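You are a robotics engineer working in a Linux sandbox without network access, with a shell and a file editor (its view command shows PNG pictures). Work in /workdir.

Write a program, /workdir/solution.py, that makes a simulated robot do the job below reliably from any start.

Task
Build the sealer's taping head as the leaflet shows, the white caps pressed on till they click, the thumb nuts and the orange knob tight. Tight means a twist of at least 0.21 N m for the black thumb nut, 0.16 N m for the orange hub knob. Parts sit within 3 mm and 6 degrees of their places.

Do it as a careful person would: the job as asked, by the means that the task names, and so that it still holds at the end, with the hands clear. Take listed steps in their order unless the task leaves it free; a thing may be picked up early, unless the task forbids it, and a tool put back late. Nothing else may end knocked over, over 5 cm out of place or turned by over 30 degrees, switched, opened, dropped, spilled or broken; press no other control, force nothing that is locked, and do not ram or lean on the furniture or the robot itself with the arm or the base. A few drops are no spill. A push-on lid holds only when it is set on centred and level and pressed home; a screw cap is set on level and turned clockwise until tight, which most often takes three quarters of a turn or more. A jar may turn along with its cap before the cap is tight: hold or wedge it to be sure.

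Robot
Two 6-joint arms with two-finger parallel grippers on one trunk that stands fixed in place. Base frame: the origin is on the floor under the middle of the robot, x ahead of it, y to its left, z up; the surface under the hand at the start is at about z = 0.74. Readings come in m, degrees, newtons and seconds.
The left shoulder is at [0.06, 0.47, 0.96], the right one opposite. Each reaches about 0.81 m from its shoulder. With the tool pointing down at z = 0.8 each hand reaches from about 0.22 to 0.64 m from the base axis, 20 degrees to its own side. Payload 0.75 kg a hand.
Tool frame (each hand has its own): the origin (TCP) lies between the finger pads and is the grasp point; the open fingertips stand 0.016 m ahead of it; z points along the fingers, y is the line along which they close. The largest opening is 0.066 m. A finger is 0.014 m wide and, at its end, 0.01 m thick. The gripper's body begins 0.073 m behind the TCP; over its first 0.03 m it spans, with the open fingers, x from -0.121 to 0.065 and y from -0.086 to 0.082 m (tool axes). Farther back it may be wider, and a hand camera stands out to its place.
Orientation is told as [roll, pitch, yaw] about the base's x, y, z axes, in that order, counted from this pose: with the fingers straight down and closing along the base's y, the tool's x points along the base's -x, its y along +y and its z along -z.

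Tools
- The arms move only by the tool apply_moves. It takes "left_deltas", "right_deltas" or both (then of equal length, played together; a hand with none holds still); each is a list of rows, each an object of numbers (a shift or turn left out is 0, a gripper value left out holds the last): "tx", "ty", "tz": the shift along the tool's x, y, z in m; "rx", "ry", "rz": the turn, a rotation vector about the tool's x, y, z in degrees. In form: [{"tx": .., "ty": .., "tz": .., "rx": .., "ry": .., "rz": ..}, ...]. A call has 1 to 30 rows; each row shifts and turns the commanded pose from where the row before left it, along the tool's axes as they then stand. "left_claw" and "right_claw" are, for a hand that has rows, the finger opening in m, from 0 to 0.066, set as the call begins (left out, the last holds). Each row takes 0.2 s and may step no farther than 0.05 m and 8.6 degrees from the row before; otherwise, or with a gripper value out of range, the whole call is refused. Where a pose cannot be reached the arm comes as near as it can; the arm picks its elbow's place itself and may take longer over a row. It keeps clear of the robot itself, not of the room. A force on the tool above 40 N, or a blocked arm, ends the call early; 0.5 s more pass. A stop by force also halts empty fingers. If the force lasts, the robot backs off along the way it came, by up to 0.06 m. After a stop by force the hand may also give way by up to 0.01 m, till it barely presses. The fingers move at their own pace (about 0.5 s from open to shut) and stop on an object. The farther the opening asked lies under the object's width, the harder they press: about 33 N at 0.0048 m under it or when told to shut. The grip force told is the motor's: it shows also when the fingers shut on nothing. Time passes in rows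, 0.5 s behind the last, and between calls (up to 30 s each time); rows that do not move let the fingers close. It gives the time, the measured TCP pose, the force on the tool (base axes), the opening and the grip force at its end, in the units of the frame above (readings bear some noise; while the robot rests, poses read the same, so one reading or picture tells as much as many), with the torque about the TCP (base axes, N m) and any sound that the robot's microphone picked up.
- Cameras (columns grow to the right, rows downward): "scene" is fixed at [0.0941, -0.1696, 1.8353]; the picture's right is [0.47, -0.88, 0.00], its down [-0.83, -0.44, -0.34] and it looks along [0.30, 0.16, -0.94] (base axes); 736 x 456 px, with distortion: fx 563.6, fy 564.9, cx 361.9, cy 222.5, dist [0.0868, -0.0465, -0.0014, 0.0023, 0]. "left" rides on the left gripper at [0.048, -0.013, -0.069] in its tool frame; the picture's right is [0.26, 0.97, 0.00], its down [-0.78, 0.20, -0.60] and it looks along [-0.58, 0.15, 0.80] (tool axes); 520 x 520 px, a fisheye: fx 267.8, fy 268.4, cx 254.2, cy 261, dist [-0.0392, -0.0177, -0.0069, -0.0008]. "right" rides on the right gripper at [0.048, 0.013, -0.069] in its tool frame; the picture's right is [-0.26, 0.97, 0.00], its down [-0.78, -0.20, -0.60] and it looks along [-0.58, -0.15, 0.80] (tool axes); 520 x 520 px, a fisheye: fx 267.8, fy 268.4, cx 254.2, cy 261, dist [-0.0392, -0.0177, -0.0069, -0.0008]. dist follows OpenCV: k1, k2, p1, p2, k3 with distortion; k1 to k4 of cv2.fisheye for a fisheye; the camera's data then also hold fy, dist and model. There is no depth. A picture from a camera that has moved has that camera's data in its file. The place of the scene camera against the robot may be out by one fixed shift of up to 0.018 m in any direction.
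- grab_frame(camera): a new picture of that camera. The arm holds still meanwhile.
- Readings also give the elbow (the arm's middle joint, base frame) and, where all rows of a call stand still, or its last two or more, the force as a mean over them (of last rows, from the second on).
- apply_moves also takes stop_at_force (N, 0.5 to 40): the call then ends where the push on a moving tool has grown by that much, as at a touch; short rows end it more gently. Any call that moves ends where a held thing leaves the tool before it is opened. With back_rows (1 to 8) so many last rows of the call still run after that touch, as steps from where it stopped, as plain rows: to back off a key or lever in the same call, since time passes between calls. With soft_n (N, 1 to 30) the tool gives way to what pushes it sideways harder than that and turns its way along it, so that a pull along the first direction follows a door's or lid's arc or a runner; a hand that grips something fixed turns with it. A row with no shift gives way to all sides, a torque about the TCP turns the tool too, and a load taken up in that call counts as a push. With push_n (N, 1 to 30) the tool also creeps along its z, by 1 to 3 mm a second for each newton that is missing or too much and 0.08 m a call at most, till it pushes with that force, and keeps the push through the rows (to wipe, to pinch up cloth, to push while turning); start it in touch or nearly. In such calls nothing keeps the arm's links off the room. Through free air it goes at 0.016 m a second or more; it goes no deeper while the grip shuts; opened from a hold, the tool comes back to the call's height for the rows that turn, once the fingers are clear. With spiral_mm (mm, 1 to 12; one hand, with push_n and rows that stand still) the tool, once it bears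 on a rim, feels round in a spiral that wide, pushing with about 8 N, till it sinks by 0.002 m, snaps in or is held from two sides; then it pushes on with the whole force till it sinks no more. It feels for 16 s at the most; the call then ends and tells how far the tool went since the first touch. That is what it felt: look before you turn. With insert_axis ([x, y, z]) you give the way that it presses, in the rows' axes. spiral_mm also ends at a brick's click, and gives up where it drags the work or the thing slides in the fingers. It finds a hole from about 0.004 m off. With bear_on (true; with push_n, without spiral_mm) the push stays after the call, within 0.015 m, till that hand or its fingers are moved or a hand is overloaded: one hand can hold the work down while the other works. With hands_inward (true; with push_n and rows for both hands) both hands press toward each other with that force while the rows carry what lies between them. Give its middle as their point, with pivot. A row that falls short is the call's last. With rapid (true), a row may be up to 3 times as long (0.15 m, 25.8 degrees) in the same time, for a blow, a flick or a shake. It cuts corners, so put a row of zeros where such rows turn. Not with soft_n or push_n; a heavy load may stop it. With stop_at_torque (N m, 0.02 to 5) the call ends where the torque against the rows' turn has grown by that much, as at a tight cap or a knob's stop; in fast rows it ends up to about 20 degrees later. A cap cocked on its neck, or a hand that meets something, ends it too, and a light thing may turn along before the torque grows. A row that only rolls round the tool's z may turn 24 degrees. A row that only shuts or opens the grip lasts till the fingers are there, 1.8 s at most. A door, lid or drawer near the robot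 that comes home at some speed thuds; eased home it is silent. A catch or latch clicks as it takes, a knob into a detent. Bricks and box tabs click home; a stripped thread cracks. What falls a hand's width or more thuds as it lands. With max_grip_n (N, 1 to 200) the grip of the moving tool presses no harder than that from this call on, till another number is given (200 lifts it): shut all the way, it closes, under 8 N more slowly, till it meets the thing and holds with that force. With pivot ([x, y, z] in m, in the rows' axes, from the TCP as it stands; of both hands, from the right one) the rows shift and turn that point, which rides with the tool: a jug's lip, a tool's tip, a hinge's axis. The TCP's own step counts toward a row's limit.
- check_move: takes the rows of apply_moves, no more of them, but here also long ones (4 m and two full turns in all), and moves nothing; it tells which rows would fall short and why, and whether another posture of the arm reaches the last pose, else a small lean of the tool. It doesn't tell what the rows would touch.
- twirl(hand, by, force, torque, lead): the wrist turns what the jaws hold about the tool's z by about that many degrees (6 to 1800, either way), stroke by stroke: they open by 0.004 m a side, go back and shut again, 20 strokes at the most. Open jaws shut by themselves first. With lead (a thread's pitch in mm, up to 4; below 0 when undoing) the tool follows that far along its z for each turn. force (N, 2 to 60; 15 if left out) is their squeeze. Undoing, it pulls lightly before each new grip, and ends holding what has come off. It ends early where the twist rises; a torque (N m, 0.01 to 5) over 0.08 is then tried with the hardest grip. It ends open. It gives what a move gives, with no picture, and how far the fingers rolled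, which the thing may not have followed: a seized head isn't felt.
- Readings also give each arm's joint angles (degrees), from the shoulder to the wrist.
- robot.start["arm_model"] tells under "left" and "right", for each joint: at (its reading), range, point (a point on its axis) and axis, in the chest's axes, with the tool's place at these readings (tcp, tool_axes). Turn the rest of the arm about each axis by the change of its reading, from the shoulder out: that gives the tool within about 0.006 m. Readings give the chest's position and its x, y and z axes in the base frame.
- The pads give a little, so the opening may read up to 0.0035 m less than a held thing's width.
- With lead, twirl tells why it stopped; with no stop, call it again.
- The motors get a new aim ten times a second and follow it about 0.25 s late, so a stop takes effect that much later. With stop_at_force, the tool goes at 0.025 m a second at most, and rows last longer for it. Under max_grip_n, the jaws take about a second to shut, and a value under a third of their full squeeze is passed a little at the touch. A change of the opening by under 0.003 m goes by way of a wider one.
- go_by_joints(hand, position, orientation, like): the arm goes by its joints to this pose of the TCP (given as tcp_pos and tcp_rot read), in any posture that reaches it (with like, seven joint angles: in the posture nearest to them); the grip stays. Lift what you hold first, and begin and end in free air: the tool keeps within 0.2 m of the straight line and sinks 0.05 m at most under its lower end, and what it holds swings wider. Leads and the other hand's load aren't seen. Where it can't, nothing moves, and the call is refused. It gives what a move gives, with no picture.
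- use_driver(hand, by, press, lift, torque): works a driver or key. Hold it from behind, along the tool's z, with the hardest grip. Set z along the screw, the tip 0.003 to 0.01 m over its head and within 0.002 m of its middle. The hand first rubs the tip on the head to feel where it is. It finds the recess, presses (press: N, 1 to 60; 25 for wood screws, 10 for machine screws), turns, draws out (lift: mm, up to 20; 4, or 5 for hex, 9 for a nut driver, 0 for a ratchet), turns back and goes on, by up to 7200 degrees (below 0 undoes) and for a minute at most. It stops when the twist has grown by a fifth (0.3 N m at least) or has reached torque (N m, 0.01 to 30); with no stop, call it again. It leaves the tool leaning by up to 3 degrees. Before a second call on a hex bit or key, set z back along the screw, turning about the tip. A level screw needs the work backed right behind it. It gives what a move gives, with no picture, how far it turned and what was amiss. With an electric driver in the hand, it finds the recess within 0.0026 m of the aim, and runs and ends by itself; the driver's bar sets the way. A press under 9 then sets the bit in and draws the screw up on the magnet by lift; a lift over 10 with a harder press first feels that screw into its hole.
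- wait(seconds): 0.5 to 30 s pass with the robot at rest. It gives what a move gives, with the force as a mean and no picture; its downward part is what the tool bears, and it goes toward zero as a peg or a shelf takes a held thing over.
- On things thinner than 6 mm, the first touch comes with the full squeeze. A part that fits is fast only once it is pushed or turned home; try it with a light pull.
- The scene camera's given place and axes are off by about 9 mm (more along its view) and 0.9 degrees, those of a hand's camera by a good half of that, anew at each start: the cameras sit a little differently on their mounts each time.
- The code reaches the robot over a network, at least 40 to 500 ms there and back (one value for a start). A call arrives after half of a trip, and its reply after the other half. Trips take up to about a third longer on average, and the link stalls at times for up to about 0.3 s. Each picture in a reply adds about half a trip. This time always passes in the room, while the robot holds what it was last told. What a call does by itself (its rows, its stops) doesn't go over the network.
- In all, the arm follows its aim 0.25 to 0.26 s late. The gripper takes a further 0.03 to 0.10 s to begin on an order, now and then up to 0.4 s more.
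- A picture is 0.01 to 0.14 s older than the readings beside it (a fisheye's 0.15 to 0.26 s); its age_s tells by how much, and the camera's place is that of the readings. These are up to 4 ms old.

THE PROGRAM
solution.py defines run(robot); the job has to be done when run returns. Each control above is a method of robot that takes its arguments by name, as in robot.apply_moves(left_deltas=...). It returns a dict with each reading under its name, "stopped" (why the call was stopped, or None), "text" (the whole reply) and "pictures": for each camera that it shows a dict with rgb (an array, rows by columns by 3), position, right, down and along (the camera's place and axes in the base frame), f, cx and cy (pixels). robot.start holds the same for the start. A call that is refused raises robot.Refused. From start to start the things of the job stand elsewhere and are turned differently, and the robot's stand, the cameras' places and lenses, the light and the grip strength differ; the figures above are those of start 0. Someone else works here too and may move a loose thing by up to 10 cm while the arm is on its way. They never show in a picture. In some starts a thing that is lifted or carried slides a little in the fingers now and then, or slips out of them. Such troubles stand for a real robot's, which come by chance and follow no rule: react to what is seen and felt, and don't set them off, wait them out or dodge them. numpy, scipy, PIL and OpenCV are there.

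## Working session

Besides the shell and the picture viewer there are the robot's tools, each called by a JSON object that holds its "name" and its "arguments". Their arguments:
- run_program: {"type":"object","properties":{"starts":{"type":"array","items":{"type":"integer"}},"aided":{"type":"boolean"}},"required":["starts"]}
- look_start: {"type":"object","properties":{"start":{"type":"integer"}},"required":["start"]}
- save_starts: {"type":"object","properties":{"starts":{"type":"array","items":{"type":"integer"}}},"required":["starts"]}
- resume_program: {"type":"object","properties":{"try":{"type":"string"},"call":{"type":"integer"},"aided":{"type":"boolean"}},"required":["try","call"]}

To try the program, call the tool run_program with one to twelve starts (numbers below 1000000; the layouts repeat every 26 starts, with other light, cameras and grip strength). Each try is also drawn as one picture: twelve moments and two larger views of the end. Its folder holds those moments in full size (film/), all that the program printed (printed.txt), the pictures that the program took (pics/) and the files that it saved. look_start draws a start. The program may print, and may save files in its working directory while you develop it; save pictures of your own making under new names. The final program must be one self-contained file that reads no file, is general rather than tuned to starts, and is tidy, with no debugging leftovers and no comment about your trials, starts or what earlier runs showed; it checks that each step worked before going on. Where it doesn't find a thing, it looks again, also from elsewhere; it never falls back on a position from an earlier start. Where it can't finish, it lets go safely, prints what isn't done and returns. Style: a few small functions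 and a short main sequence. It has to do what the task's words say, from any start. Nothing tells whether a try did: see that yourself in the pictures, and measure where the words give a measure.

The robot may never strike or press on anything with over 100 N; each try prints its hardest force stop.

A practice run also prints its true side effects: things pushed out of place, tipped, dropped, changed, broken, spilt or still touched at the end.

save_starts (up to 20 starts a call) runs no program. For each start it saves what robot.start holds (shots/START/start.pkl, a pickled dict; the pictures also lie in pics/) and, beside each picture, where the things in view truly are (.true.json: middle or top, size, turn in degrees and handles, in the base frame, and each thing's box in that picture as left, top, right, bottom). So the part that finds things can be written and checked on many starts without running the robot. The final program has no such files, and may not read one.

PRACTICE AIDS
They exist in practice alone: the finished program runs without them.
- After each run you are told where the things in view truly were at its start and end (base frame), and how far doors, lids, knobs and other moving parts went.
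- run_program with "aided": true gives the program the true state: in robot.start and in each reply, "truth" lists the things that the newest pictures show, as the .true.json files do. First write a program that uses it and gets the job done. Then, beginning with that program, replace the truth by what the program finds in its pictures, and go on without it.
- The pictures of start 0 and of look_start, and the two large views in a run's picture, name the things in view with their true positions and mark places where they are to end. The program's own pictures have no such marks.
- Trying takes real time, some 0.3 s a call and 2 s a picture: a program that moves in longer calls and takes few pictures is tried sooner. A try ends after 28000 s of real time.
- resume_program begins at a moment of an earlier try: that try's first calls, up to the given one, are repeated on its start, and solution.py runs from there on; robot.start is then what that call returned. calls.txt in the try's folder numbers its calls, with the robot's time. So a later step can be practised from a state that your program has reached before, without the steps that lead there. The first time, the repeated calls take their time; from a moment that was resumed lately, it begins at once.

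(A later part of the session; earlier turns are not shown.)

```bash
cd /workdir; cat src/h_arm.py src/k_main.py
```

```text
# ---------------------------------------------------------------- moving an arm

def friction(side, q):
    """By how much each joint comes to rest beyond its aim after moving up (first row) and after moving down."""
    places, _, tool = links_of(side, q)
    wrist, tip = (length((p - SHOULDER[side])[:2]) / 100 for p in (places[3], tool[:3, 3]))
    return np.array([(-.14, .21 * wrist - .7, -.1, -.2, -.12, -.2), (.14, .25 * wrist + .32 * tip - .23, .68, .2, .33, .2)])


def stretch(side, T):
    """From the shoulder to the wrist."""
    return put(T, (0, 0, -HAND)) - SHOULDER[side]


def within_reach(side, T, reach=595):
    """The pose, drawn level toward the shoulder if the arm would stretch beyond the reach for it."""
    wrist = stretch(side, T)
    excess = length(wrist[:2]) - np.sqrt(reach ** 2 - wrist[2] ** 2)
    return pose((*-max(excess, 0) * unit(wrist[:2]), 0)) @ T


def between(a, b, step):
    """Poses on the straight way from a to b, at most step mm or step / 5 degrees apart."""
    shift, twist = (b - a)[:3, 3], spin_of(b[:3, :3] @ a[:3, :3].T)
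    parts = np.linspace(0, 1, int(max(length(shift), 5 * length(twist)) / step) + 2)[1:, None]
    return poses(a[:3, 3] + parts * shift, spin(parts * twist) @ a[:3, :3])


class Arm:
    """An arm with its hand and camera. It is told true poses and makes up for its errors and its joints' friction."""
    LEAST_STEP = np.array((.03, .12, .05, .05, .05, .05))

    def __init__(self, robot, side, readings):
        self.robot, self.side, self.readings, self.clicks, self.popped = robot, side, readings, 0, False
        picture = robot.start['pictures'][side]
        self.usual_gain = white_balance(picture['rgb'], np.ones(3), .45, np.ones(3))
        view = View(picture, self.usual_gain, self.usual_gain)
        self.gain, self.told_mount = view.gain, inv(self.read) @ view.T
        self.model, self.fix = Model(side, true_mount(view, self.told_mount, self.gap)), np.eye(4)
        self.held, self.grip, self.source, self.bad_poses = None, None, None, []
        self.aim, self.bias, self.landing, self.stop = self.q, np.zeros((2, 6)), None, None
        self.home = pose((300, 560 * np.sign(SHOULDER[side][1]), 1020), DOWN)

    @property
    def read(self):
        return pose(1000 * np.array(self.readings[self.side + '_tcp_pos']),
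                    turn('xyz', self.readings[self.side + '_tcp_rot']) @ DOWN)

    @property
    def gap(self):
        return 1000 * self.readings[self.side + '_finger_gap']

    @property
    def upthrust(self):
        return self.readings[self.side + '_force'][2]

    @property
    def twist(self):
        return self.readings[self.side + '_torque'][2]

    @property
    def q(self):
        return joints_of(self.side, self.read)

    @property
    def tool(self):
        return self.fix @ self.model.tool(self.q)

    def joints(self, T):
        return self.model.joints(inv(self.fix) @ T)

    def grips(self, kind):
        return -6.5 < self.gap - HOLDS[kind].width < 4.5

    def call(self, name, **arguments):
        try:
            self.readings.update(getattr(self.robot, name)(**arguments))
        except self.robot.Refused as refusal:
            raise Mishap(f'the robot refused a move: {refusal}') from refusal
        sounds = ' '.join(line for line in self.readings['text'].splitlines() if line.startswith('heard'))
        self.clicks += 'snap' in sounds
        self.popped |= 'pop' in sounds

    def look(self):
        self.call('grab_frame', camera=self.side)
        view = View(self.readings['pictures'][self.side], self.usual_gain, self.gain)
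        self.gain, view.q = view.gain, joints_of(self.side, view.T @ inv(self.told_mount))
        view.T = self.fix @ self.model.tool(view.q) @ self.model.mount
        blank_hand(view, view.T @ inv(self.model.mount), self.gap)
        return view

    def check_grip(self, view):
        """Measures how the held thing sits between the fingers; tells whether it is seen there."""
        thing, tool = self.held, view.T @ inv(self.model.mount)
        thing.T, pads = tool @ self.grip, tool @ pose((PAD_X, 0, 8))
        slips = [pose((x, 0, z), turn('y', angle)) for x, z in ((0, 0), (3, 0), (-3, 0), (0, -4), (0, 4), (0, 9))
                 for angle in (0, 6, -6, 14, -14)]
        blank_hand(view, tool, self.gap, only_front=True)
        thing.support = search_fit([thing], [view], [], (1.5, .5, 1.5, 1, 3, 2), pads, slips[1:], doubt=.8)
        blank_hand(view, tool, self.gap)
        if thing.support > .17:
            self.grip = inv(tool) @ thing.T
        return thing.support > .12

    def jump(self, aim, **options):
        """Has the motors aim at these joint angles, whatever they aimed at before."""
        self.aim, T = aim, tool_of(self.side, aim)
        angles = Rotation.from_matrix(T[:3, :3] @ DOWN).as_euler('xyz', degrees=True)
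        self.call('go_by_joints', hand=self.side, position=list(T[:3, 3] / 1000), orientation=list(angles), **options)

    def relax(self):
        """Has the motors aim at where the arm is."""
        with suppress(Mishap):
            self.jump(self.q - friction(self.side, self.q).mean(0), like=self.readings[self.side + '_joint angles'])

    def send(self, aims, still, gap=None, **options):
        """Has the motors aim at one set of joint angles after the other; gives what stopped them, if anything."""
        rows, claw = [], {} if gap is None else {self.side + '_claw': float(np.clip(gap, 0, 66)) / 1000}
        for aim in aims:
            last, path = tool_of(self.side, self.aim), between(*tool_of(self.side, np.array((self.aim, aim))), 41)
            for T in path:
                step, last, self.aim = inv(last) @ T, T, aim
                rows.append(dict(zip(('tx', 'ty', 'tz', 'rx', 'ry', 'rz'), (*step[:3, 3] / 1000, *spin_of(step[:3, :3])))))
        rows += [{}] * still
        for first in range(0, len(rows), 30):
            try:
                self.call('apply_moves', **{self.side + '_deltas': rows[first:first + 30]}, **claw, **options)
                stop = 'a place is out of reach' if 'out of reach' in self.readings['text'] else None
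                stop = self.readings['stopped'] or stop
            except Mishap as refusal:
                stop = str(refusal)
            if stop or 'push_n' in options:
                self.relax()
            if self.held and gap is None and not self.grips(self.held.kind):
                raise Mishap(f'the {self.held.kind} slipped out of the fingers')
            if stop:
                return stop
        return None

    def follow(self, path, free=True, still=3, **options):
        """Goes through the poses. In free air it learns from where it ends; in touch it tells whether it got there."""
        last, aims, way = self.q, [self.aim], np.full(6, -1)
        postures = self.joints(np.array(path))
        if postures[:, 2].min() < min(26, last[2] - 1) or abs(postures[:, 5]).max() > 176:
            raise Mishap('a place is out of reach')
        for q in postures:
            moves = abs(q - last) > self.LEAST_STEP
            lag, way = np.where(q > last, *friction(self.side, q) + self.bias), np.where(moves, q < last, way)
            if moves[1] and (last - lag - aims[-1])[1] * np.sign(q - last)[1] > 1:
                aims.append(np.where(np.arange(6) == 1, last - lag, aims[-1]))
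            aims.append(np.where(moves, q - lag, aims[-1]))
            last = np.where(moves, q, last)
        stop = self.stop = self.send(aims[1:], still, **options)
        self.landing = way, self.q - last
        if free and not stop and still and abs(self.upthrust) > 16:
            stop = 'the hand is held up'
            self.relax()
        if free and stop:
            raise Mishap(stop)
        if free and still:
            self.learn()
        return not stop

    def learn(self):
        """Takes how the last move landed to heart, unless the hand bears on something."""
        way, miss = self.landing
        if -11 < self.upthrust < 7.5:
            self.bias += .6 * (way == np.arange(2)[:, None]) * np.clip(miss, -1, 1)
            self.aim, self.bias = self.aim + self.bias.mean(0), self.bias - self.bias.mean(0)

    def slide(self, T, step=12, **options):
        return self.follow(between(self.tool, T, step), **options)

    def rise(self, height):
        self.slide(within_reach(self.side, raised(self.tool, height)))

    def heave(self):
        """Coaxes up a load that is nearly too much for the shoulder: the elbow rocks it while the shoulder draws it in."""
        start, height = self.q, self.tool[2, 3] + 45
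        for _ in range(12):
            if burden(self.side, self.q, Thing(self.held.kind, self.tool @ self.grip)) < 12.6:
                break
            lean, bend = (self.q - start)[1:3] + (-1, (self.tool[2, 3] - height) / 5)
            self.send([start + (0, lean - 3.3, bend + swing, 0, -lean - bend - swing, 0)
                       for swing in (0, -3.5, 0, 3.5) * 6 + (0,)], 1)

    def descend(self, T):
        """Comes down to a pose in short, slow moves; tells whether the way was free."""
        for stage in between(self.tool, T, 14):
            if not self.slide(stage, 5, free=False, still=2) or (self.tool - stage)[2, 3] > (3 if self.upthrust > 7.5 else 7):
                return False
            self.learn()
        return True

    def settle(self, T, tolerance, points=((0, 0, 0),), tries=3):
        """Corrects the pose till the points, which ride with the tool, are within the tolerance, but for a little height."""
        for _ in range(tries):
            goal = raised(T, np.clip((self.tool - T)[2, 3], -2, 2.5))
            miss, twist = put(self.tool, points) - put(goal, points), spin_of(self.tool[:3, :3] @ T[:3, :3].T)
            if length(miss).max() < tolerance and length(twist) < .5 + tolerance / 2:
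                break
            self.slide(pose((0, 0, (goal - T)[2, 3] * (abs(miss[:, 2]).max() < tolerance))) @ T)

    def push(self, force):
        """Bears straight down, in steps and without wandering sideways, till the force is reached or something clicks."""
        start, T, clicks = self.tool, self.tool, self.clicks
        for _ in range(12):
            if self.clicks > clicks or self.upthrust > force or (start - self.tool)[2, 3] > 13:
                break
            T = pose((*.7 * (start - self.tool)[:2, 3], -np.clip((force - self.upthrust) / 2.5, 2, 4.5))) @ T
            if not self.follow([T], free=False, still=1):
                break

    def is_held_down(self):
        """Pulls up lightly; tells whether something holds the hand."""
        start = self.tool
        for height in range(4, 21, 4):
            self.follow([raised(start, height)], free=False, still=2)
            if self.upthrust < -12 or (self.tool - start)[2, 3] > 7:
                break
        return self.upthrust < -12

    def feel_for_post(self, width):
        """Feels round in a spiral till what is held sinks."""
        self.send([], 2, push_n=8, spiral_mm=width, insert_axis=[-float(v) for v in self.read[2, :3]])

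    def outline(self, gap):
        """The points of the hand and of what it holds, in tool axes."""
        held = [put(self.grip, self.held.shape.skin[::7])] if self.held else []
        return np.vstack([BODY, finger_points(gap), finger_points(self.gap), *held])

    def travel(self, T, terrain, gap=None):
        """Goes to a pose: straight up, over all that stands in the way, and straight down."""
        if self.held and self.held.kind in WEIGHTS:
            self.heave()
        start, end = self.tool, within_reach(self.side, T)
        ends = self.joints(np.array((start, end)))
        path = self.fix @ self.model.tool(np.linspace(*ends, 60))
        height = (path[:, 2, 3] + terrain.lift(path, self.outline(gap or self.gap))).max()
        path[:, 2, 3] = np.maximum(path[:, 2, 3], height)
        corners = [start, *(within_reach(self.side, P, 580) for P in path), end]
        across, strides = [corners[1]], 0
        for a, b in zip(corners[1:-2], corners[2:-1]):
            strides += max(length((b - a)[:3, 3]) / 30, length(spin_of(b[:3, :3] @ a[:3, :3].T)) / 6)
            if strides > .8 or b is corners[-2]:
                across, strides = across + [b], 0
        up, down = ([within_reach(self.side, P, max(length(stretch(self.side, E)) + 2, 580))
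                     for P in between(raised(E, top[2, 3] - E[2, 3]), E, 18)] for E, top in ((start, path[0]), (end, path[-1])))
        if gap is not None and len(up) > 1:
            self.follow([*up[-2::-1], across[0]], still=0)
            up = []
        self.follow([*up[-2::-1], across[0], *across, across[-1], *down], still=5, gap=gap)

    def set_gap(self, gap, **options):
        self.send([], 2, gap, **options)

    def grasp(self, kind, force=200):
        """Shuts the fingers and makes sure that they hold a thing of this kind."""
        opening = self.gap
        self.set_gap(0, max_grip_n=force)
        if not self.grips(kind):
            self.set_gap(opening)
            raise Mishap(f'the fingers missed the {kind}')

    def let_go(self):
        self.held.T = self.tool @ self.grip
        self.set_gap(max(HOLDS[self.held.kind].width, self.gap) + 2 * SIDE_ROOM[0])
        self.held = None


# ---------------------------------------------------------------- the job

def is_shut_in(bench, thing, newcomer):
    """Whether the newcomer would touch or overhang the thing, or keep the fingers from it."""
    gap = headroom(thing, newcomer)
    return gap < 6 or gap < 90 and bench.planner(thing, newcomers=[newcomer]).effort > bench.planner(thing).effort + 1.5


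def is_doubtful(bench, thing):
    """Whether the pictures bear the thing out only weakly and it has not been looked for a second time."""
    return thing.support < .33 and all(length(other.centre - thing.centre) > 10 for other in bench.phantoms)


def plan(bench, thing, seat, without=()):
    return bench.planner(thing, without).onto(seat.T, seat.entry, bench.spots(thing, without))


def blockers(bench, thing, seat, others):
    """As few of the others as have to go so that the thing can get to the seat; none if that does not help."""
    def nearness(other):
        return min(other.shape.distance(put(inv(other.T), place)) for place in (thing.centre, seat.part.centre))

    others = sorted(others, key=nearness)[:6]
    if np.isinf(plan(bench, thing, seat, others).cost):
        return []
    for spared in others[::-1]:
        rest = [other for other in others if other is not spared]
        if rest and np.isfinite(plan(bench, thing, seat, rest).cost):
            others = rest
    return others


def next_move(bench, seat, cleared):
    """The next move toward filling the seat: one that clears the way, or else one of a part that belongs there."""
    move = min((plan(bench, thing, seat) for thing in bench.loose(seat.kind)),
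               key=lambda move: move.cost + length(move.thing.centre - seat.T[:3, 3]) / 400)
    thing = move.thing
    others = [other for other in bench.scene if other.loose and other is not thing and cleared.count(other) < 2]
    in_the_way = [other for other in others if move.final and is_shut_in(bench, other, seat.part)]
    if np.isinf(move.cost) and not is_doubtful(bench, thing):
        in_the_way += blockers(bench, thing, seat, others)
        if not in_the_way and np.isinf(bench.planner(thing).effort):
            in_the_way = [thing, *sorted(others, key=lambda other: length(other.centre - thing.centre))[:2]]
    for other in in_the_way:
        planner, spots = bench.planner(other), bench.spots(other, keep_clear=(thing.centre, seat.part.centre))
        away = planner.drag() if np.isinf(planner.effort) else planner.away(spots)
        if np.isfinite(away.cost):
            cleared.append(other)
            return away
    return move


def carry_out(bench, move, seat):
    """Drags the thing, or picks it up and puts it on the table or on the seat."""
    if np.isinf(move.cost):
        if is_doubtful(bench, move.thing) or np.isinf(bench.planner(move.thing).effort):
            bench.phantoms.append(move.thing)
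        raise Mishap(f'the hands cannot get the {seat.kind} to its place')
    if not approach(bench, move):
        return
    if not move.opening:
        return drag(bench, move)
    pick(move)
    draw_out(bench, move.arm)
    if not move.final:
        return put_down(bench, move.arm, move.target)
    clicks = move.arm.clicks
    put_on(bench, move.arm, seat, inv(seat.T) @ move.target)
    seat.done = seat.kind == 'cap' and move.arm.clicks > clicks
    examine(bench, seat, move.thing, move.arm)


def recover(bench, seat, thing):
    """After a mishap with a thing: empties the hand and finds out where the thing is."""
    arm = next((arm for arm in bench.arms if arm.held), None)
    x, y, z = on_seat(seat, arm) if arm else (inv(seat.T) @ thing.T)[:3, 3]
    at_seat = thing.kind == seat.kind and np.hypot(x, y) < 8
    if arm and arm.grips(thing.kind) and not (at_seat and z < seat.entry + 2):
        set_aside(bench, arm)
        return
    if arm:
        arm.let_go()
    if at_seat:
        examine(bench, seat, thing)
    else:
        bench.relocate(thing)


def fit_part(bench, seat, in_doubt=None):
    """Brings a part to its seat and makes it fast there. Till a step has worked, its thing's place is in doubt."""
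    cleared, trouble = [], 'it took too many moves'
    for arm in bench.arms:
        arm.bad_poses = []
    for _ in range(18):
        try:
            if in_doubt:
                recover(bench, seat, in_doubt)
            elif seat.part in bench.scene:
                in_doubt = seat.part
                examine(bench, seat, seat.part, (press_home if seat.kind == 'cap' else tighten)(bench, seat))
            else:
                move = next_move(bench, seat, cleared)
                in_doubt = move.thing
                carry_out(bench, move, seat)
            in_doubt = None
            if seat.done:
                return
        except Mishap as mishap:
            trouble = mishap
            for arm in bench.arms:
                arm.bad_poses.append(arm.tool)
    raise Unfinished(f'the {seat.kind} could not be fitted: {trouble}')


def refit_caps(bench):
    """Looks for the caps and presses them on anew if one was heard to pop off; tells whether that was so."""
    caps = [seat for seat in bench.seats if seat.kind == 'cap' and seat.done and any(arm.popped for arm in bench.arms)]
    for arm in bench.arms:
        arm.popped = False
    for seat in caps:
        seat.done, seat.presses = False, 0
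    for seat in caps:
        fit_part(bench, seat, seat.part)
    return bool(caps)


def stand_back(bench):
    """Puts down what is held, at last right where it is, and takes both hands away from the work."""
    for last_try, arm in product((False, False, True), bench.arms):
        with suppress(Mishap):
            if arm.held and arm.grips(arm.held.kind) and not last_try:
                set_aside(bench, arm)
            elif arm.held:
                with suppress(Mishap):
                    skin = put(arm.tool @ arm.grip, arm.held.shape.skin)
                    arm.descend(raised(arm.tool, bench.terrain(arm.held).height_under(skin) * arm.grips(arm.held.kind)))
                arm.let_go()
            bench.park(arm)


def run(robot):
    bench = Bench(robot)
    try:
        bench.survey()
        for stage in bench.stages:
            for seat in stage:
                fit_part(bench, seat)
                refit_caps(bench)
            straight = centre_swings(bench)
            if refit_caps(bench):
                straight = centre_swings(bench)
        print('The taping head is built' + ('.' if straight else ', but its swing arms are not in the middle of their travel.'))
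    except Exception as trouble:
        missing = [seat.kind for seat in bench.seats if not seat.done] if bench.stages else ['all parts']
        print(f'Not finished: {trouble}. Not fitted: {", ".join(missing)}.')
    finally:
        stand_back(bench)
```

```bash
cd /workdir; cat src/j_skills.py; cat build.py; cat dev/log.py
```

```text
# ---------------------------------------------------------------- picking and placing

def approach(bench, move):
    """Looks at the thing from close by and brings the fingers to it, unless it lies too far from where the move expects it."""
    arm, thing, views = move.arm, move.thing, []
    arm.fix, thing.T = np.eye(4), move.source
    lowest = put(thing.T @ move.grasp, finger_points(move.opening))[:, 2].min()
    clear = put(thing.T, thing.shape.rims[:, :3])[:, 2].max() - lowest
    for height in (70, 12 if move.opening else 30):
        above = within_reach(arm.side, raised(thing.T @ move.grasp, clear + height))
        arm.slide(above, 18, still=4) if views else bench.go(arm, above, move.opening)
        views.append(arm.look())
        lean = .3 if thing.level else 3
        fit_things([thing], views, bench.scene, (3, 3, 1.5, lean, lean, 3), 10)
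        if support([thing], views[-1:], bench.scene)[0] < .2:
            thing.T = move.source
            bench.phantoms.append(thing)
            raise Mishap(f'the {thing.kind} is not where it was')
    if length(thing.centre - put(move.source, thing.shape.centre)) > 6:
        return False
    tool = thing.T @ move.grasp
    arm.settle(within_reach(arm.side, raised(tool, clear + 12)), 2)
    if not arm.descend(tool):
        raise Mishap(f'something is in the way of the fingers at the {thing.kind}')
    arm.settle(tool, 1.5, tries=2)
    return True


def pick(move):
    """Shuts the fingers on the thing, which the pads line up with themselves."""
    arm, thing = move.arm, move.thing
    arm.grasp(thing.kind)
    miss = inv(thing.T @ move.grasp) @ arm.tool
    arm.held, arm.source = thing, thing.T
    arm.grip = inv(move.grasp @ pose(miss[:3, 3] * (1, 0, 1), spin(spin_of(miss[:3, :3]) * (0, 1, 0))))


def headroom(thing, roof):
    """How near the thing comes to the roof when it is lifted straight up."""
    sweep = put(thing.T, thing.shape.skin[::5]) + line((0, 0, 0), (0, 0, 32), 5)[:, None]
    return roof.shape.distance(put(inv(roof.T), sweep)).min()


def draw_out(bench, arm):
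    """Slides the held thing along the table, out from under any fitted part that it would lift."""
    thing, terrain = arm.held, bench.terrain(arm.held)
    on_table = put(thing.T, thing.shape.skin)[:, 2].min() < TABLE + 5
    if on_table and any(seat.done and headroom(thing, seat.part) < 2 for seat in bench.seats):
        tools = np.array([pose((*far * yaw[:2, 0], 6)) @ arm.tool for far in (6, 12, 18, 24) for yaw in YAWS])
        depths = terrain.depths(tools, arm.outline(arm.gap), terrain.for_fingers[1:2])[0]
        arm.slide(raised(tools[depths.clip(0).argmin()], -4), 4, free=False)


def drag(bench, move):
    """Draws the thing along the table under the fingertips, and looks where it has got to."""
    arm, way = move.arm, move.target @ inv(move.source)
    arm.push(8)
    arm.slide(way @ raised(arm.tool, -2.5), 4, free=False)
    arm.rise(40)
    move.thing.T = move.target
    bench.relocate(move.thing)


def put_down(bench, arm, target):
    """Sets the held thing on the table."""
    thing = arm.held
    bench.go(arm, raised(target, 25) @ inv(arm.grip))
    arm.check_grip(arm.look())
    if arm.descend(raised(target, 6) @ inv(arm.grip)):
        arm.slide(raised(arm.tool, target[2, 3] - (arm.tool @ arm.grip)[2, 3] - 1), 3, free=False)
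    arm.let_go()
    thing.T, thing.level, thing.support = resting(thing.kind, thing.centre[:2], levelled(thing.T)), True, 1
    arm.rise(40)


def set_aside(bench, arm):
    """Puts the held thing down, as it is held, at a free place or else where it came from."""
    thing, grasp, terrain = arm.held, inv(arm.grip), bench.terrain(arm.held)
    thing.T = arm.tool @ arm.grip
    spots = bench.spots(thing)
    targets = [resting(thing.kind, spot, rot) for rot in YAWS @ levelled(thing.T) for spot in spots(rot)]
    costs = [grasp_costs([arm], terrain, Thing(thing.kind, T), (T @ grasp)[None], 30, [arm.gap + 8])[0].min() for T in targets]
    put_down(bench, arm, [*targets, arm.source][np.argmin([*costs, 6])])


def on_seat(seat, arm):
    """The held thing's foot in the seat's frame."""
    return (inv(seat.T) @ arm.tool @ arm.grip)[:3, 3]


def line_up(arm, tool, tolerance, tries=5):
    """Corrects the hand's pose till the held thing's holes are in place."""
    holes = [(solid.x, solid.y, 0) for solid in arm.held.shape.solids if solid.colour == 'hole']
    arm.settle(tool, tolerance, put(arm.grip, holes), tries)


def aim_at(bench, arm, seat, offset):
    """Brings the held thing over its post, by sight, and gives the tool's pose for that if the way was free.

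    The offset is the thing's pose on the seat when it is let go."""
    def at(height):
        return raised(seat.T @ offset, height - offset[2, 3]) @ inv(arm.grip)

    top = max(seat.entry, bench.terrain(arm.held).height_under(put(seat.T @ offset, arm.held.shape.skin)) + offset[2, 3])
    arm.fix, views = np.eye(4), []
    bench.go(arm, at(top + 26))
    for _ in range(4):
        before = on_seat(seat, arm)
        views.append(bench.look_at_work(arm))
        if seat in bench.stages[1]:
            bench.measure_swings(views)
        if len(views) > 1 and length(on_seat(seat, arm) - before) < 1.3:
            break
        arm.slide(at(top + 12), 5, still=4)
    if top > seat.entry + 6:
        line_up(arm, at(top + 5), 1.5)
    return at(seat.entry + 4) if arm.descend(at(seat.entry + 4)) else None


def sinks(arm, seat):
    """Bears lightly on the post below the held thing; tells whether its hole has taken the post."""
    arm.slide(raised(arm.tool, seat.entry - 6 - on_seat(seat, arm)[2]), 3, free=False)
    return on_seat(seat, arm)[2] < seat.entry - 3


def work_onto_axle(arm, seat, above):
    """Gets a roller past the shoulder of a swing arm's axle, whose thin tip is in its hole already.

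    Drawn to and fro by its tip, the axle is left at a known place across the swing arm."""
    along, across = seat.T[:3, :2].T
    for shift, play in zip((1, -1, 0, 1.6, -1.6, .6, -.6, 1.2, -1.2, 0), (2.8, 2.8, 2.3, 2.3, 3.2) * 2):
        arm.rise(5)
        for stroke in (5, -4):
            arm.slide(pose(stroke * across + shift * along) @ raised(above, -1), free=False)
        line_up(arm, pose(((arm.tool - above)[:3, 3] @ across + play) * across + shift * along) @ above, .6, 4)
        if sinks(arm, seat):
            break


def slip_on(arm, seat, above, width):
    """Lowers the held thing's hole onto the post below it, ever farther round its aim; then feels round by this width."""
    for k in range(5 if width else 12 if seat.kind == 'cap' else 1):
        if k:
            arm.rise(6)
        line_up(arm, pose(.6 * np.sqrt(k) * turn('z', 137.5 * k)[:, 0]) @ above, .8, 3 if k else 5)
        if sinks(arm, seat):
            break
    else:
        if width:
            arm.feel_for_post(width)
        elif seat.kind != 'cap':
            work_onto_axle(arm, seat, above)
    x, y, z = on_seat(seat, arm)
    return z < seat.entry - 2 and np.hypot(x, y) < 6


def start_thread(arm, seat, above, width):
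    """Sets the held screw on the post below it and turns it till the thread holds it."""
    line_up(arm, above, .8)
    arm.push(7)
    if width:
        arm.feel_for_post(width)
    start, axis = raised(arm.tool, -2.5), pose((arm.tool @ arm.grip)[:3, 3])
    if length(on_seat(seat, arm)[:2]) > 4:
        return False
    arm.follow([axis @ pose(rot=turn('z', yaw)) @ inv(axis) @ start for yaw in np.linspace(0, -45, 7)], free=False)
    return arm.is_held_down()


def lower(arm, seat, drop):
    """Slides the held thing down its post, feeling round once if it sticks; tells whether the post still guides it."""
    felt = False
    while (before := on_seat(seat, arm)[2]) > drop + 1.5:
        arm.slide(raised(arm.tool, max(-16, drop - 1 - before)), 5, free=False, still=1)
        if on_seat(seat, arm)[2] > before - 2:
            if felt or before < drop + 5:
                break
            arm.feel_for_post(3)
            felt = True
    return length(on_seat(seat, arm)[:2]) < 6


def put_on(bench, arm, seat, offset):
    """Puts the held thing on its post and lets go of it. A post on a single swing arm would give way to feeling round."""
    gives_way = seat in bench.stages[1] and len(seat.hosts) == 1
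    for width in (0, 3, 3, 4) if seat.kind in SCREWS else (0, 0, 0) if gives_way else (3, 4, 6):
        above = aim_at(bench, arm, seat, offset)
        if above is not None and (start_thread(arm, seat, above, width) if seat.kind in SCREWS
                                  else slip_on(arm, seat, above, width) and lower(arm, seat, offset[2, 3])):
            return arm.let_go()
        arm.rise(25)
    raise Mishap(f'the {seat.kind} did not go onto its post')


def examine(bench, seat, thing, arm=None):
    """Looks whether the thing is on its seat and down; enters in the scene what it finds, and notes if the seat is done."""
    seat.part.T = seat.T @ pose(rot=turn('z', seat.yaw_of(thing.T) * (seat.kind not in ('cover', 'link'))))
    others = [other for other in bench.scene if other not in (thing, seat.part)]
    bench.scene, views, viewpoints = others + [seat.part], [], bench.tour(seat.T[:3, 3], arm)
    highest = seat.entry + 3.5 if seat.kind in FASTENERS else 3.3
    expected = 4.5 if seat.done else highest
    for count in (1, 2):
        views += [bench.look_at_work(arm) for arm in islice(viewpoints, count)]
        if seat not in bench.stages[2]:
            bench.measure_swings(views)
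        found, rims = Thing(seat.kind, seat.part.T), seat.part.shape.rims[:, :3]
        found.support = search_fit([found], views, others, (.7, .7, 3, 1.5, 1.5, 2), found.T,
                                   [raised(np.eye(4), height) for height in np.arange(4, seat.entry + 14, 4)])
        lifted = (put(found.T, rims) - put(seat.part.T, rims))[:, 2].max()
        if seat.kind == 'cap' and (length((found.T - seat.part.T)[:2, 3]) > 2 or lifted < -1.5):
            found.support = 0  # From above, a roller's white bush looks like a cap.
        if found.support > .28 and lifted < expected - .7:
            break
    seat.done = found.support > .22 and lifted < expected and (seat.done or seat.kind not in FASTENERS)
    if found.support <= .22:
        bench.relocate(seat.part)
    elif lifted >= highest:
        bench.scene = others + [found]


# ---------------------------------------------------------------- making parts fast

# How a screw is turned: the hold, the opening between strokes, the twist (N m) that makes it tight and the grip (N) for that.
TURNING = {
    'nut': (Hold(27.2, [(-PAD_X, 0, 14, ahead, cost) for ahead, cost in ((8, 0), (11, .3), (14, .9))], ALL_ROUND, 45, True),
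            37, .21, 200),
    'knob': (Hold(35.2, [(-PAD_X, 0, 17, ahead, ahead / 20) for ahead in (4, 8, 12)], ALL_ROUND, 50, True), 49, .16, 26)}
# How a swing arm is pinched to turn it: at its bare axle, or at the cap on that.
ACROSS = (0, 15, -15, 30, -30, 180, 195, 165, 210, 150)
PINCHING = {'axle': Hold(9.8, [(AXLE_AT, 0, 45, 4, 0)], ACROSS, 40, False),
            'cap': Hold(17.8, [(AXLE_AT, 0, 64.5, ahead, 0) for ahead in (12, 14)], ACROSS, 30, False)}


def reach_for(bench, arm, tool, gap):
    """Brings the empty hand down to a pose at the work, corrected by a look from above."""
    arm.fix = np.eye(4)
    bench.go(arm, raised(tool, 40), max(gap, 45))
    bench.look_at_work(arm)
    arm.slide(raised(tool, 24), gap=gap)
    arm.settle(raised(tool, 24), 2)
    if not arm.descend(tool):
        raise Mishap('something is in the way of the fingers')
    arm.settle(tool, 1)


def press_home(bench, seat):
    """Presses on a cap with the shut fingertips till it clicks; one that bears three full presses is home already."""
    arm, tool = best_pose(bench.arms, bench.terrain(seat.part), seat.part, touching(put(seat.T, (0, 0, 21)), 25), 0)
    clicks = arm.clicks
    reach_for(bench, arm, tool, 0)
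    arm.push(34)
    seat.presses += arm.upthrust > 30
    seat.done = arm.clicks > clicks or seat.presses > 2
    return arm


def turn_once(arm, seat, tools, force=None, **options):
    """One stroke clockwise and back, idle unless a force for the grip is given. Gives the twist at its end, if it got there."""
    opening, axis = TURNING[seat.kind][1], put(inv(tools[0]), [put(seat.T, (0, 0, 12))])
    if force:
        arm.grasp(seat.kind, force)
    try:
        twist = arm.twist if arm.follow(tools[1:], free=False, still=0, **options) else np.nan
    finally:
        arm.set_gap(opening)
    reached = np.argmax((tools[:, :3, :3] * arm.tool[:3, :3]).sum((1, 2)))
    arm.follow(tools[reached::-1])
    arm.settle(tools[0], 1.2, axis)
    return twist


def tighten(bench, seat):
    """Turns a screw in long strokes till it resists, then in short ones till it has borne the twist asked for several times.

    The twist has eased a little by the time it is read, so that many strokes that come near it count as well."""
    hold, opening, needed, force = TURNING[seat.kind]
    arm, tools = best_stroke(bench.arms, bench.terrain(seat.part), seat.part, hold, opening)
    reach_for(bench, arm, tools[0], opening)
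    idle, resists, proof = np.nan_to_num(turn_once(arm, seat, tools[:4])), False, 0
    for _ in range(24 + 16 * len(ALL_ROUND) // (len(tools) - 1)):
        if resists:
            twist = turn_once(arm, seat, tools[:4], force) - idle
            proof += 1 if twist > needed + .03 else .25 * (twist > .13)
        else:
            twist, proof = turn_once(arm, seat, tools, 26, stop_at_torque=.3) - idle, 0
        resists = not twist < (.1 if resists else .15)
        if proof >= 3:
            seat.done = True
            return arm
    raise Mishap(f'the {seat.kind} does not get tight')


def centre_swings(bench):
    """Turns the swing arms to the middle of their travel by pinching their axles or caps; tells whether they are there."""
    hold = PINCHING['cap' if bench.stages[1][-1].done else 'axle']
    for tolerance in np.linspace(1.6, 2.5, 7):
        with suppress(Mishap):
            bench.measure_swings([bench.look_at_work(arm) for arm in islice(bench.tour(put(bench.plate.T, (-60, 0, 0))), 2)])
            seat = max(bench.stages[0], key=lambda seat: abs(seat.yaw_of(seat.part.T)))
            astray = np.radians(abs(seat.yaw_of(seat.part.T))) * AXLE_AT
            if astray < tolerance:
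                return True
            gap = hold.width + 2 * astray + 14
            arm, tool = best_pose(bench.arms, bench.terrain(), Thing(seat.kind, seat.T), seat.T @ grasps_of(hold)[0], gap)
            reach_for(bench, arm, tool, gap)
            arm.set_gap(0, max_grip_n=200)
            arm.set_gap(hold.width + 12)
            for moved in [seat, *bench.stages[1]] if hold is PINCHING['axle'] else bench.stages[0] + bench.stages[1]:
                moved.part.T = moved.T
    return False
import glob,sys,pickle
src=''.join(open(f).read() for f in sorted(glob.glob('/workdir/src/*.py')))
open('/workdir/tmp/sol.py','w').write(src)
if len(sys.argv)>1:
    extra=''.join('\n\n'+open('/workdir/dev/'+a+'.py').read() for a in sys.argv[1:] if a!='final')
    if 'FINGERPRINTS' in extra:
        F={tuple(pickle.load(open(f,'rb'))['left_tcp_pos']):int(f.split('/')[-2]) for f in glob.glob('/workdir/shots/*/start.pkl')}
        extra=extra.replace('FINGERPRINTS',repr(F))
    open('/workdir/solution.py','w').write(src+extra)
import pickle,time,traceback,builtins,sys
np.set_printoptions(precision=1,suppress=True,linewidth=220)
class Dev: calls=0; t=0; snaps=[]; f=None; bench=None; view=None; depth=0; part=0; limit=7000
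def L(*a):
    Dev.f=Dev.f or open('log.txt','w'); builtins.print('%4d %6.1f'%(Dev.calls,Dev.t),*a,file=Dev.f,flush=True)
def wrap(owner,name,before=None,after=None):
    get=(lambda: globals()[name]) if owner is None else (lambda: getattr(owner,name)); old=get()
    def new(*a,**k):
        s=before(*a,**k) if before else None
        r=old(*a,**k)
        if after: after(r,s,*a,**k)
        return r
    globals().__setitem__(name,new) if owner is None else setattr(owner,name,new)
STD=('time:','left_','right_','chest','left joints','right joints','stops so far','truth')
def f1(a): return '['+' '.join('%.1f'%x for x in np.ravel(a))+']'
def f2(a): return '['+' '.join('%.2f'%x for x in np.ravel(a))+']'
def P6(T): return f1(T[:3,3])+f1(spin_of(T[:3,:3]))
def FT(arm): return 'F'+f1(arm.readings[arm.side+'_force'])+' T'+f2(arm.readings[arm.side+'_torque'])
def _call(r,s,arm,name,**k):
    Dev.calls+=1; R=arm.readings; Dev.t=R['time']
    odd=[l for l in R['text'].split('\n') if l and not l.startswith(STD)] if name!='grab_frame' else []
    opt=' '.join('%s=%s'%(a,np.round(b,3) if not isinstance(b,str) else b) for a,b in k.items() if 'deltas' not in a and a!='insert_axis')
    if name!='grab_frame' and (odd or R['stopped'] or 'push' in opt or 'claw=0.0 ' in opt+' '): L('  call',opt,'gap %.1f'%arm.gap,'grip',R[arm.side+'_finger_force'],FT(arm),' | '.join(odd).replace('; the commanded pose is now the measured one','').replace(' (the readings are from after the stop)',''))
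    if odd and not getattr(Dev,'keys',0) and 'sound' in ' '.join(odd): Dev.keys=1; L('KEYS',list(R))
    if R['stopped']: L('  .',[l for l in R['text'].split('\n') if l.startswith('stops so far')])
wrap(Arm,'call',after=_call)
def _look(v,s,arm):
    v.n=Dev.calls; v.side=arm.side; v.gap=arm.gap; v.mount=arm.model.mount; p=dict(arm.readings['pictures'][arm.side]); p['rgb']=cv2.imencode('.jpg',p['rgb'],[1,95,cv2.IMWRITE_JPEG_SAMPLING_FACTOR,cv2.IMWRITE_JPEG_SAMPLING_FACTOR_444])[1]
    pickle.dump(dict(pic=p,T=v.T,side=arm.side,gap=arm.gap,mount=v.mount,q=v.q,gain=v.gain,truth=arm.readings.get('truth')),open('v%04d.pkl'%v.n,'wb'))
wrap(Arm,'look',after=_look)
def _fol(r,s,arm,path,free=True,**k):
    T=path[-1]; p=arm.grip[:3,3] if arm.held else (0,0,0); e=put(arm.tool,p)-put(T,p)
    L('   %s %s n%d to %s miss %s%s %s'%(arm.side[0],'free' if free else 'touch',len(path),f1(put(T,p)),f1(e),f1(spin_of(arm.tool[:3,:3]@T[:3,:3].T)),FT(arm)))
    pickle.dump(dict(n=Dev.calls,t=Dev.t,side=arm.side,free=free,held=arm.held and arm.held.kind,q0=s[0],aim0=s[1],bias0=s[2],target=arm.joints(np.array(path)),q=arm.q,aim=arm.aim,sent=Dev.sent,k=k,way=arm.landing[0],ok=r),open('moves.pkl','ab'))
wrap(Arm,'follow',lambda arm,*a,**k:(arm.q,arm.aim,arm.bias.copy()),_fol)
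wrap(Arm,'send',lambda arm,aims,*a,**k:setattr(Dev,'sent',np.array(aims)))
def snap(tag,views,things,T0,scene):
    pickle.dump(dict(tag=tag,views=[(v.n,v.T) for v in views],ks=[scene.index(t) for t in things if t in scene],T0=T0,scene=[(t.kind,t.T,t.loose) for t in scene]),open('snaps.pkl','ab'))
def _ft0(things,*a,**k): Dev.depth+=1; return things[0].T
def _ft(r,T0,things,views,scene,spread,a=None,b=None,**kw):
    Dev.depth-=1
    if Dev.depth: return
    thing=things[0]; frame=a if isinstance(a,np.ndarray) else b
    F=pose(thing.centre) if frame is None else frame; d=inv(F)@thing.T@inv(T0)@F; s=support(things,views[-1:],scene)
    L('  fit',thing.kind,'v%d'%views[-1].n,'moved',P6(d),'sup %.2f/%d'%s,'at',f1(thing.centre),'yaw %.1f'%yaw_of(thing.T) if 'arm' in thing.kind else ''); snap('fit' if scene else 'grip',views,things,T0,scene or Dev.bench.scene)
wrap(None,'fit_things',_ft0,_ft); wrap(None,'search_fit',_ft0,_ft)
def _fc(r,T0,view,things,scene,spread,reach):
    if Dev.depth: return
    p=put(view.T,(0,0,120)); d=view.T@inv(T0); L('  cam v%d'%view.n,'moved',f1(put(d,p)-p)+f2(spin_of(d[:3,:3])),'sup',*['%.2f/%d'%support([t],[view],scene) for t in things]); snap('cam',[view],things,T0,scene)
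wrap(None,'fit_camera',lambda v,*a:v.T,_fc)
def describe(t): return '%s(%.0f %.0f %.0f t%.0f%s s%.2f)'%(t.kind,*t.centre,np.degrees(np.arccos(np.clip(t.T[2,2],-1,1))),'L' if t.level else '',t.support)
def _in(*a,**k): Dev.depth+=1; return time.process_time(),list(Dev.bench.scene) if Dev.bench else []
def _ts(r,s,views,scene,*a):
    Dev.depth-=1; L('stock %.0fs'%(time.process_time()-s[0]),len(scene),' '.join(describe(t) for t in scene if t not in s[1]))
    pickle.dump(dict(views=[(v.n,v.T) for v in views],scene=[(t.kind,t.T,t.loose,t.level) for t in scene],before=[(t.kind,t.T,t.loose,t.level) for t in s[1]],on_table=r),open('stock%04d.pkl'%Dev.calls,'wb'))
wrap(None,'take_stock',_in,_ts)
def _out(*a,**k): Dev.depth-=1
wrap(None,'first_sight_of_plate',_in,_out)
def tiltof(T): return np.degrees(np.arccos(np.clip(-T[2,2],-1,1)))*(1 if T[2,0]<=0 else -1)
def _pm(b,m,seat):
    if m.arm is None: return L('MOVE none',describe(m.thing))
    L('MOVE',describe(m.thing),m.arm.side,'cost %.1f open %.0f tilt %.0f>%.0f'%(m.cost,m.opening,tiltof(m.source@m.grasp),tiltof(m.target@m.grasp)),'tcp',f1(m.grasp[:3,3]),'final' if m.final else 'via',f1(m.target[:3,3]))
wrap(None,'carry_out',_pm)
def note(name,owner=None): wrap(owner,name,lambda *a,**k:L(' '+name.upper()))
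for n in('drag','put_down','aim_at','lower','recover','set_aside','examine','tighten','press_home','centre_swings','reach_for','stand_back'): note(n)
for n in('search_near','search_all'): note(n,Bench)
def _mi(self,*a): Exception.__init__(self,*a); L('MISHAP',*a,'<',' < '.join(f.name for f in traceback.extract_stack()[-2:-9:-1] if f.name!='new'))
Mishap.__init__=_mi
wrap(None,'examine',after=lambda r,s,b,seat,*a:L('DONE' if seat.done else 'ON' if seat.part in b.scene else 'NOT ON',seat.kind))
for n in('slip_on','start_thread'): wrap(None,n,lambda arm,seat,ab,w,n=n:L(' '+n.upper(),w,f1(on_seat(seat,arm))),lambda r,s,arm,seat,ab,w:L('  ->',r,f1(on_seat(seat,arm)),FT(arm)))
wrap(None,'lower',after=lambda r,s,arm,seat,d:L('  lowered',f1(on_seat(seat,arm)),'for %.0f'%d,FT(arm)))
wrap(None,'turn_once',after=lambda r,s,arm,seat,tools,force=None,**k:L('  stroke n%d'%len(tools),force,'->',r))
wrap(None,'line_up',after=lambda r,s,arm,T,tol,*a:L('  lined',tol,f1((arm.tool@arm.grip-T@arm.grip)[:3,3])))
wrap(None,'centre_swings',after=lambda r,s,b:L('CENTRED' if r else 'NOT CENTRED',*['%.1f'%x.yaw_of(x.part.T) for x in b.stages[0]]))
wrap(Arm,'push',after=lambda r,s,arm,*a,**k:L('  pushed to',f1((arm.tool@arm.grip)[:3,3] if arm.held else arm.tool[:3,3]),FT(arm)))
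def _nm(r,t,*a):
    if time.process_time()-t>10: L('  planned in %.0fs'%(time.process_time()-t))
wrap(None,'next_move',lambda *a:time.process_time(),_nm)
def _fp(b,seat,*a):
    save_state(b)
    if Dev.t>Dev.limit: raise KeyboardInterrupt
wrap(None,'fit_part',_fp)
def _cap(arm,*a,**k):
    if Dev.t>Dev.limit+300: raise KeyboardInterrupt
wrap(Arm,'call',_cap)
def print(*a): L('PRINT',*a,traceback.format_exc() if sys.exc_info()[0] else ''); builtins.print(*a)
def _bi(b,robot): Dev.bench=b
wrap(Bench,'__init__',_bi)
def save_state(bench,extra=None):
    keep=[(a.robot,a.readings) for a in bench.arms]
    for a in bench.arms: a.robot=a.readings=None
    import io; f=io.BytesIO(); f.write(pickle.dumps(plain((bench,extra)))); open('state%04d.pkl'%Dev.calls,'wb').write(f.getvalue())
    for a,k in zip(bench.arms,keep): a.robot,a.readings=k
def plain(o,memo=None):
    memo={} if memo is None else memo
    if id(o) in memo: return memo[id(o)]
    if type(o).__name__ in('Bench','Arm','Model','Thing','Seat'):
        d=memo[id(o)]={'__cls':type(o).__name__}; d.update({k:plain(v,memo) for k,v in o.__dict__.items()}); return d
    if isinstance(o,(list,tuple)): return type(o)(plain(x,memo) for x in o)
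    if isinstance(o,dict): return {k:plain(v,memo) for k,v in o.items()}
    return o
def unplain(o,memo=None):
    memo={} if memo is None else memo
    if id(o) in memo: return memo[id(o)]
    if isinstance(o,dict) and '__cls' in o:
        x=memo[id(o)]=object.__new__(globals()[o['__cls']]); x.__dict__.update({k:unplain(v,memo) for k,v in o.items() if k!='__cls'}); return x
    if isinstance(o,(list,tuple)): return type(o)(unplain(x,memo) for x in o)
    if isinstance(o,dict): return {k:unplain(v,memo) for k,v in o.items()}
    return o
def load_state(path,robot):
    bench,extra=unplain(pickle.load(open(path,'rb'))); R=dict(robot.start); Dev.bench=bench; Dev.calls=int(path[-8:-4])
    for a in bench.arms: a.robot,a.readings=robot,R
    return bench,extra
wrap(None,'draw_out',lambda b,arm:Dev.calls,lambda r,s,b,arm:L('DRAWN OUT') if Dev.calls>s else None)
```

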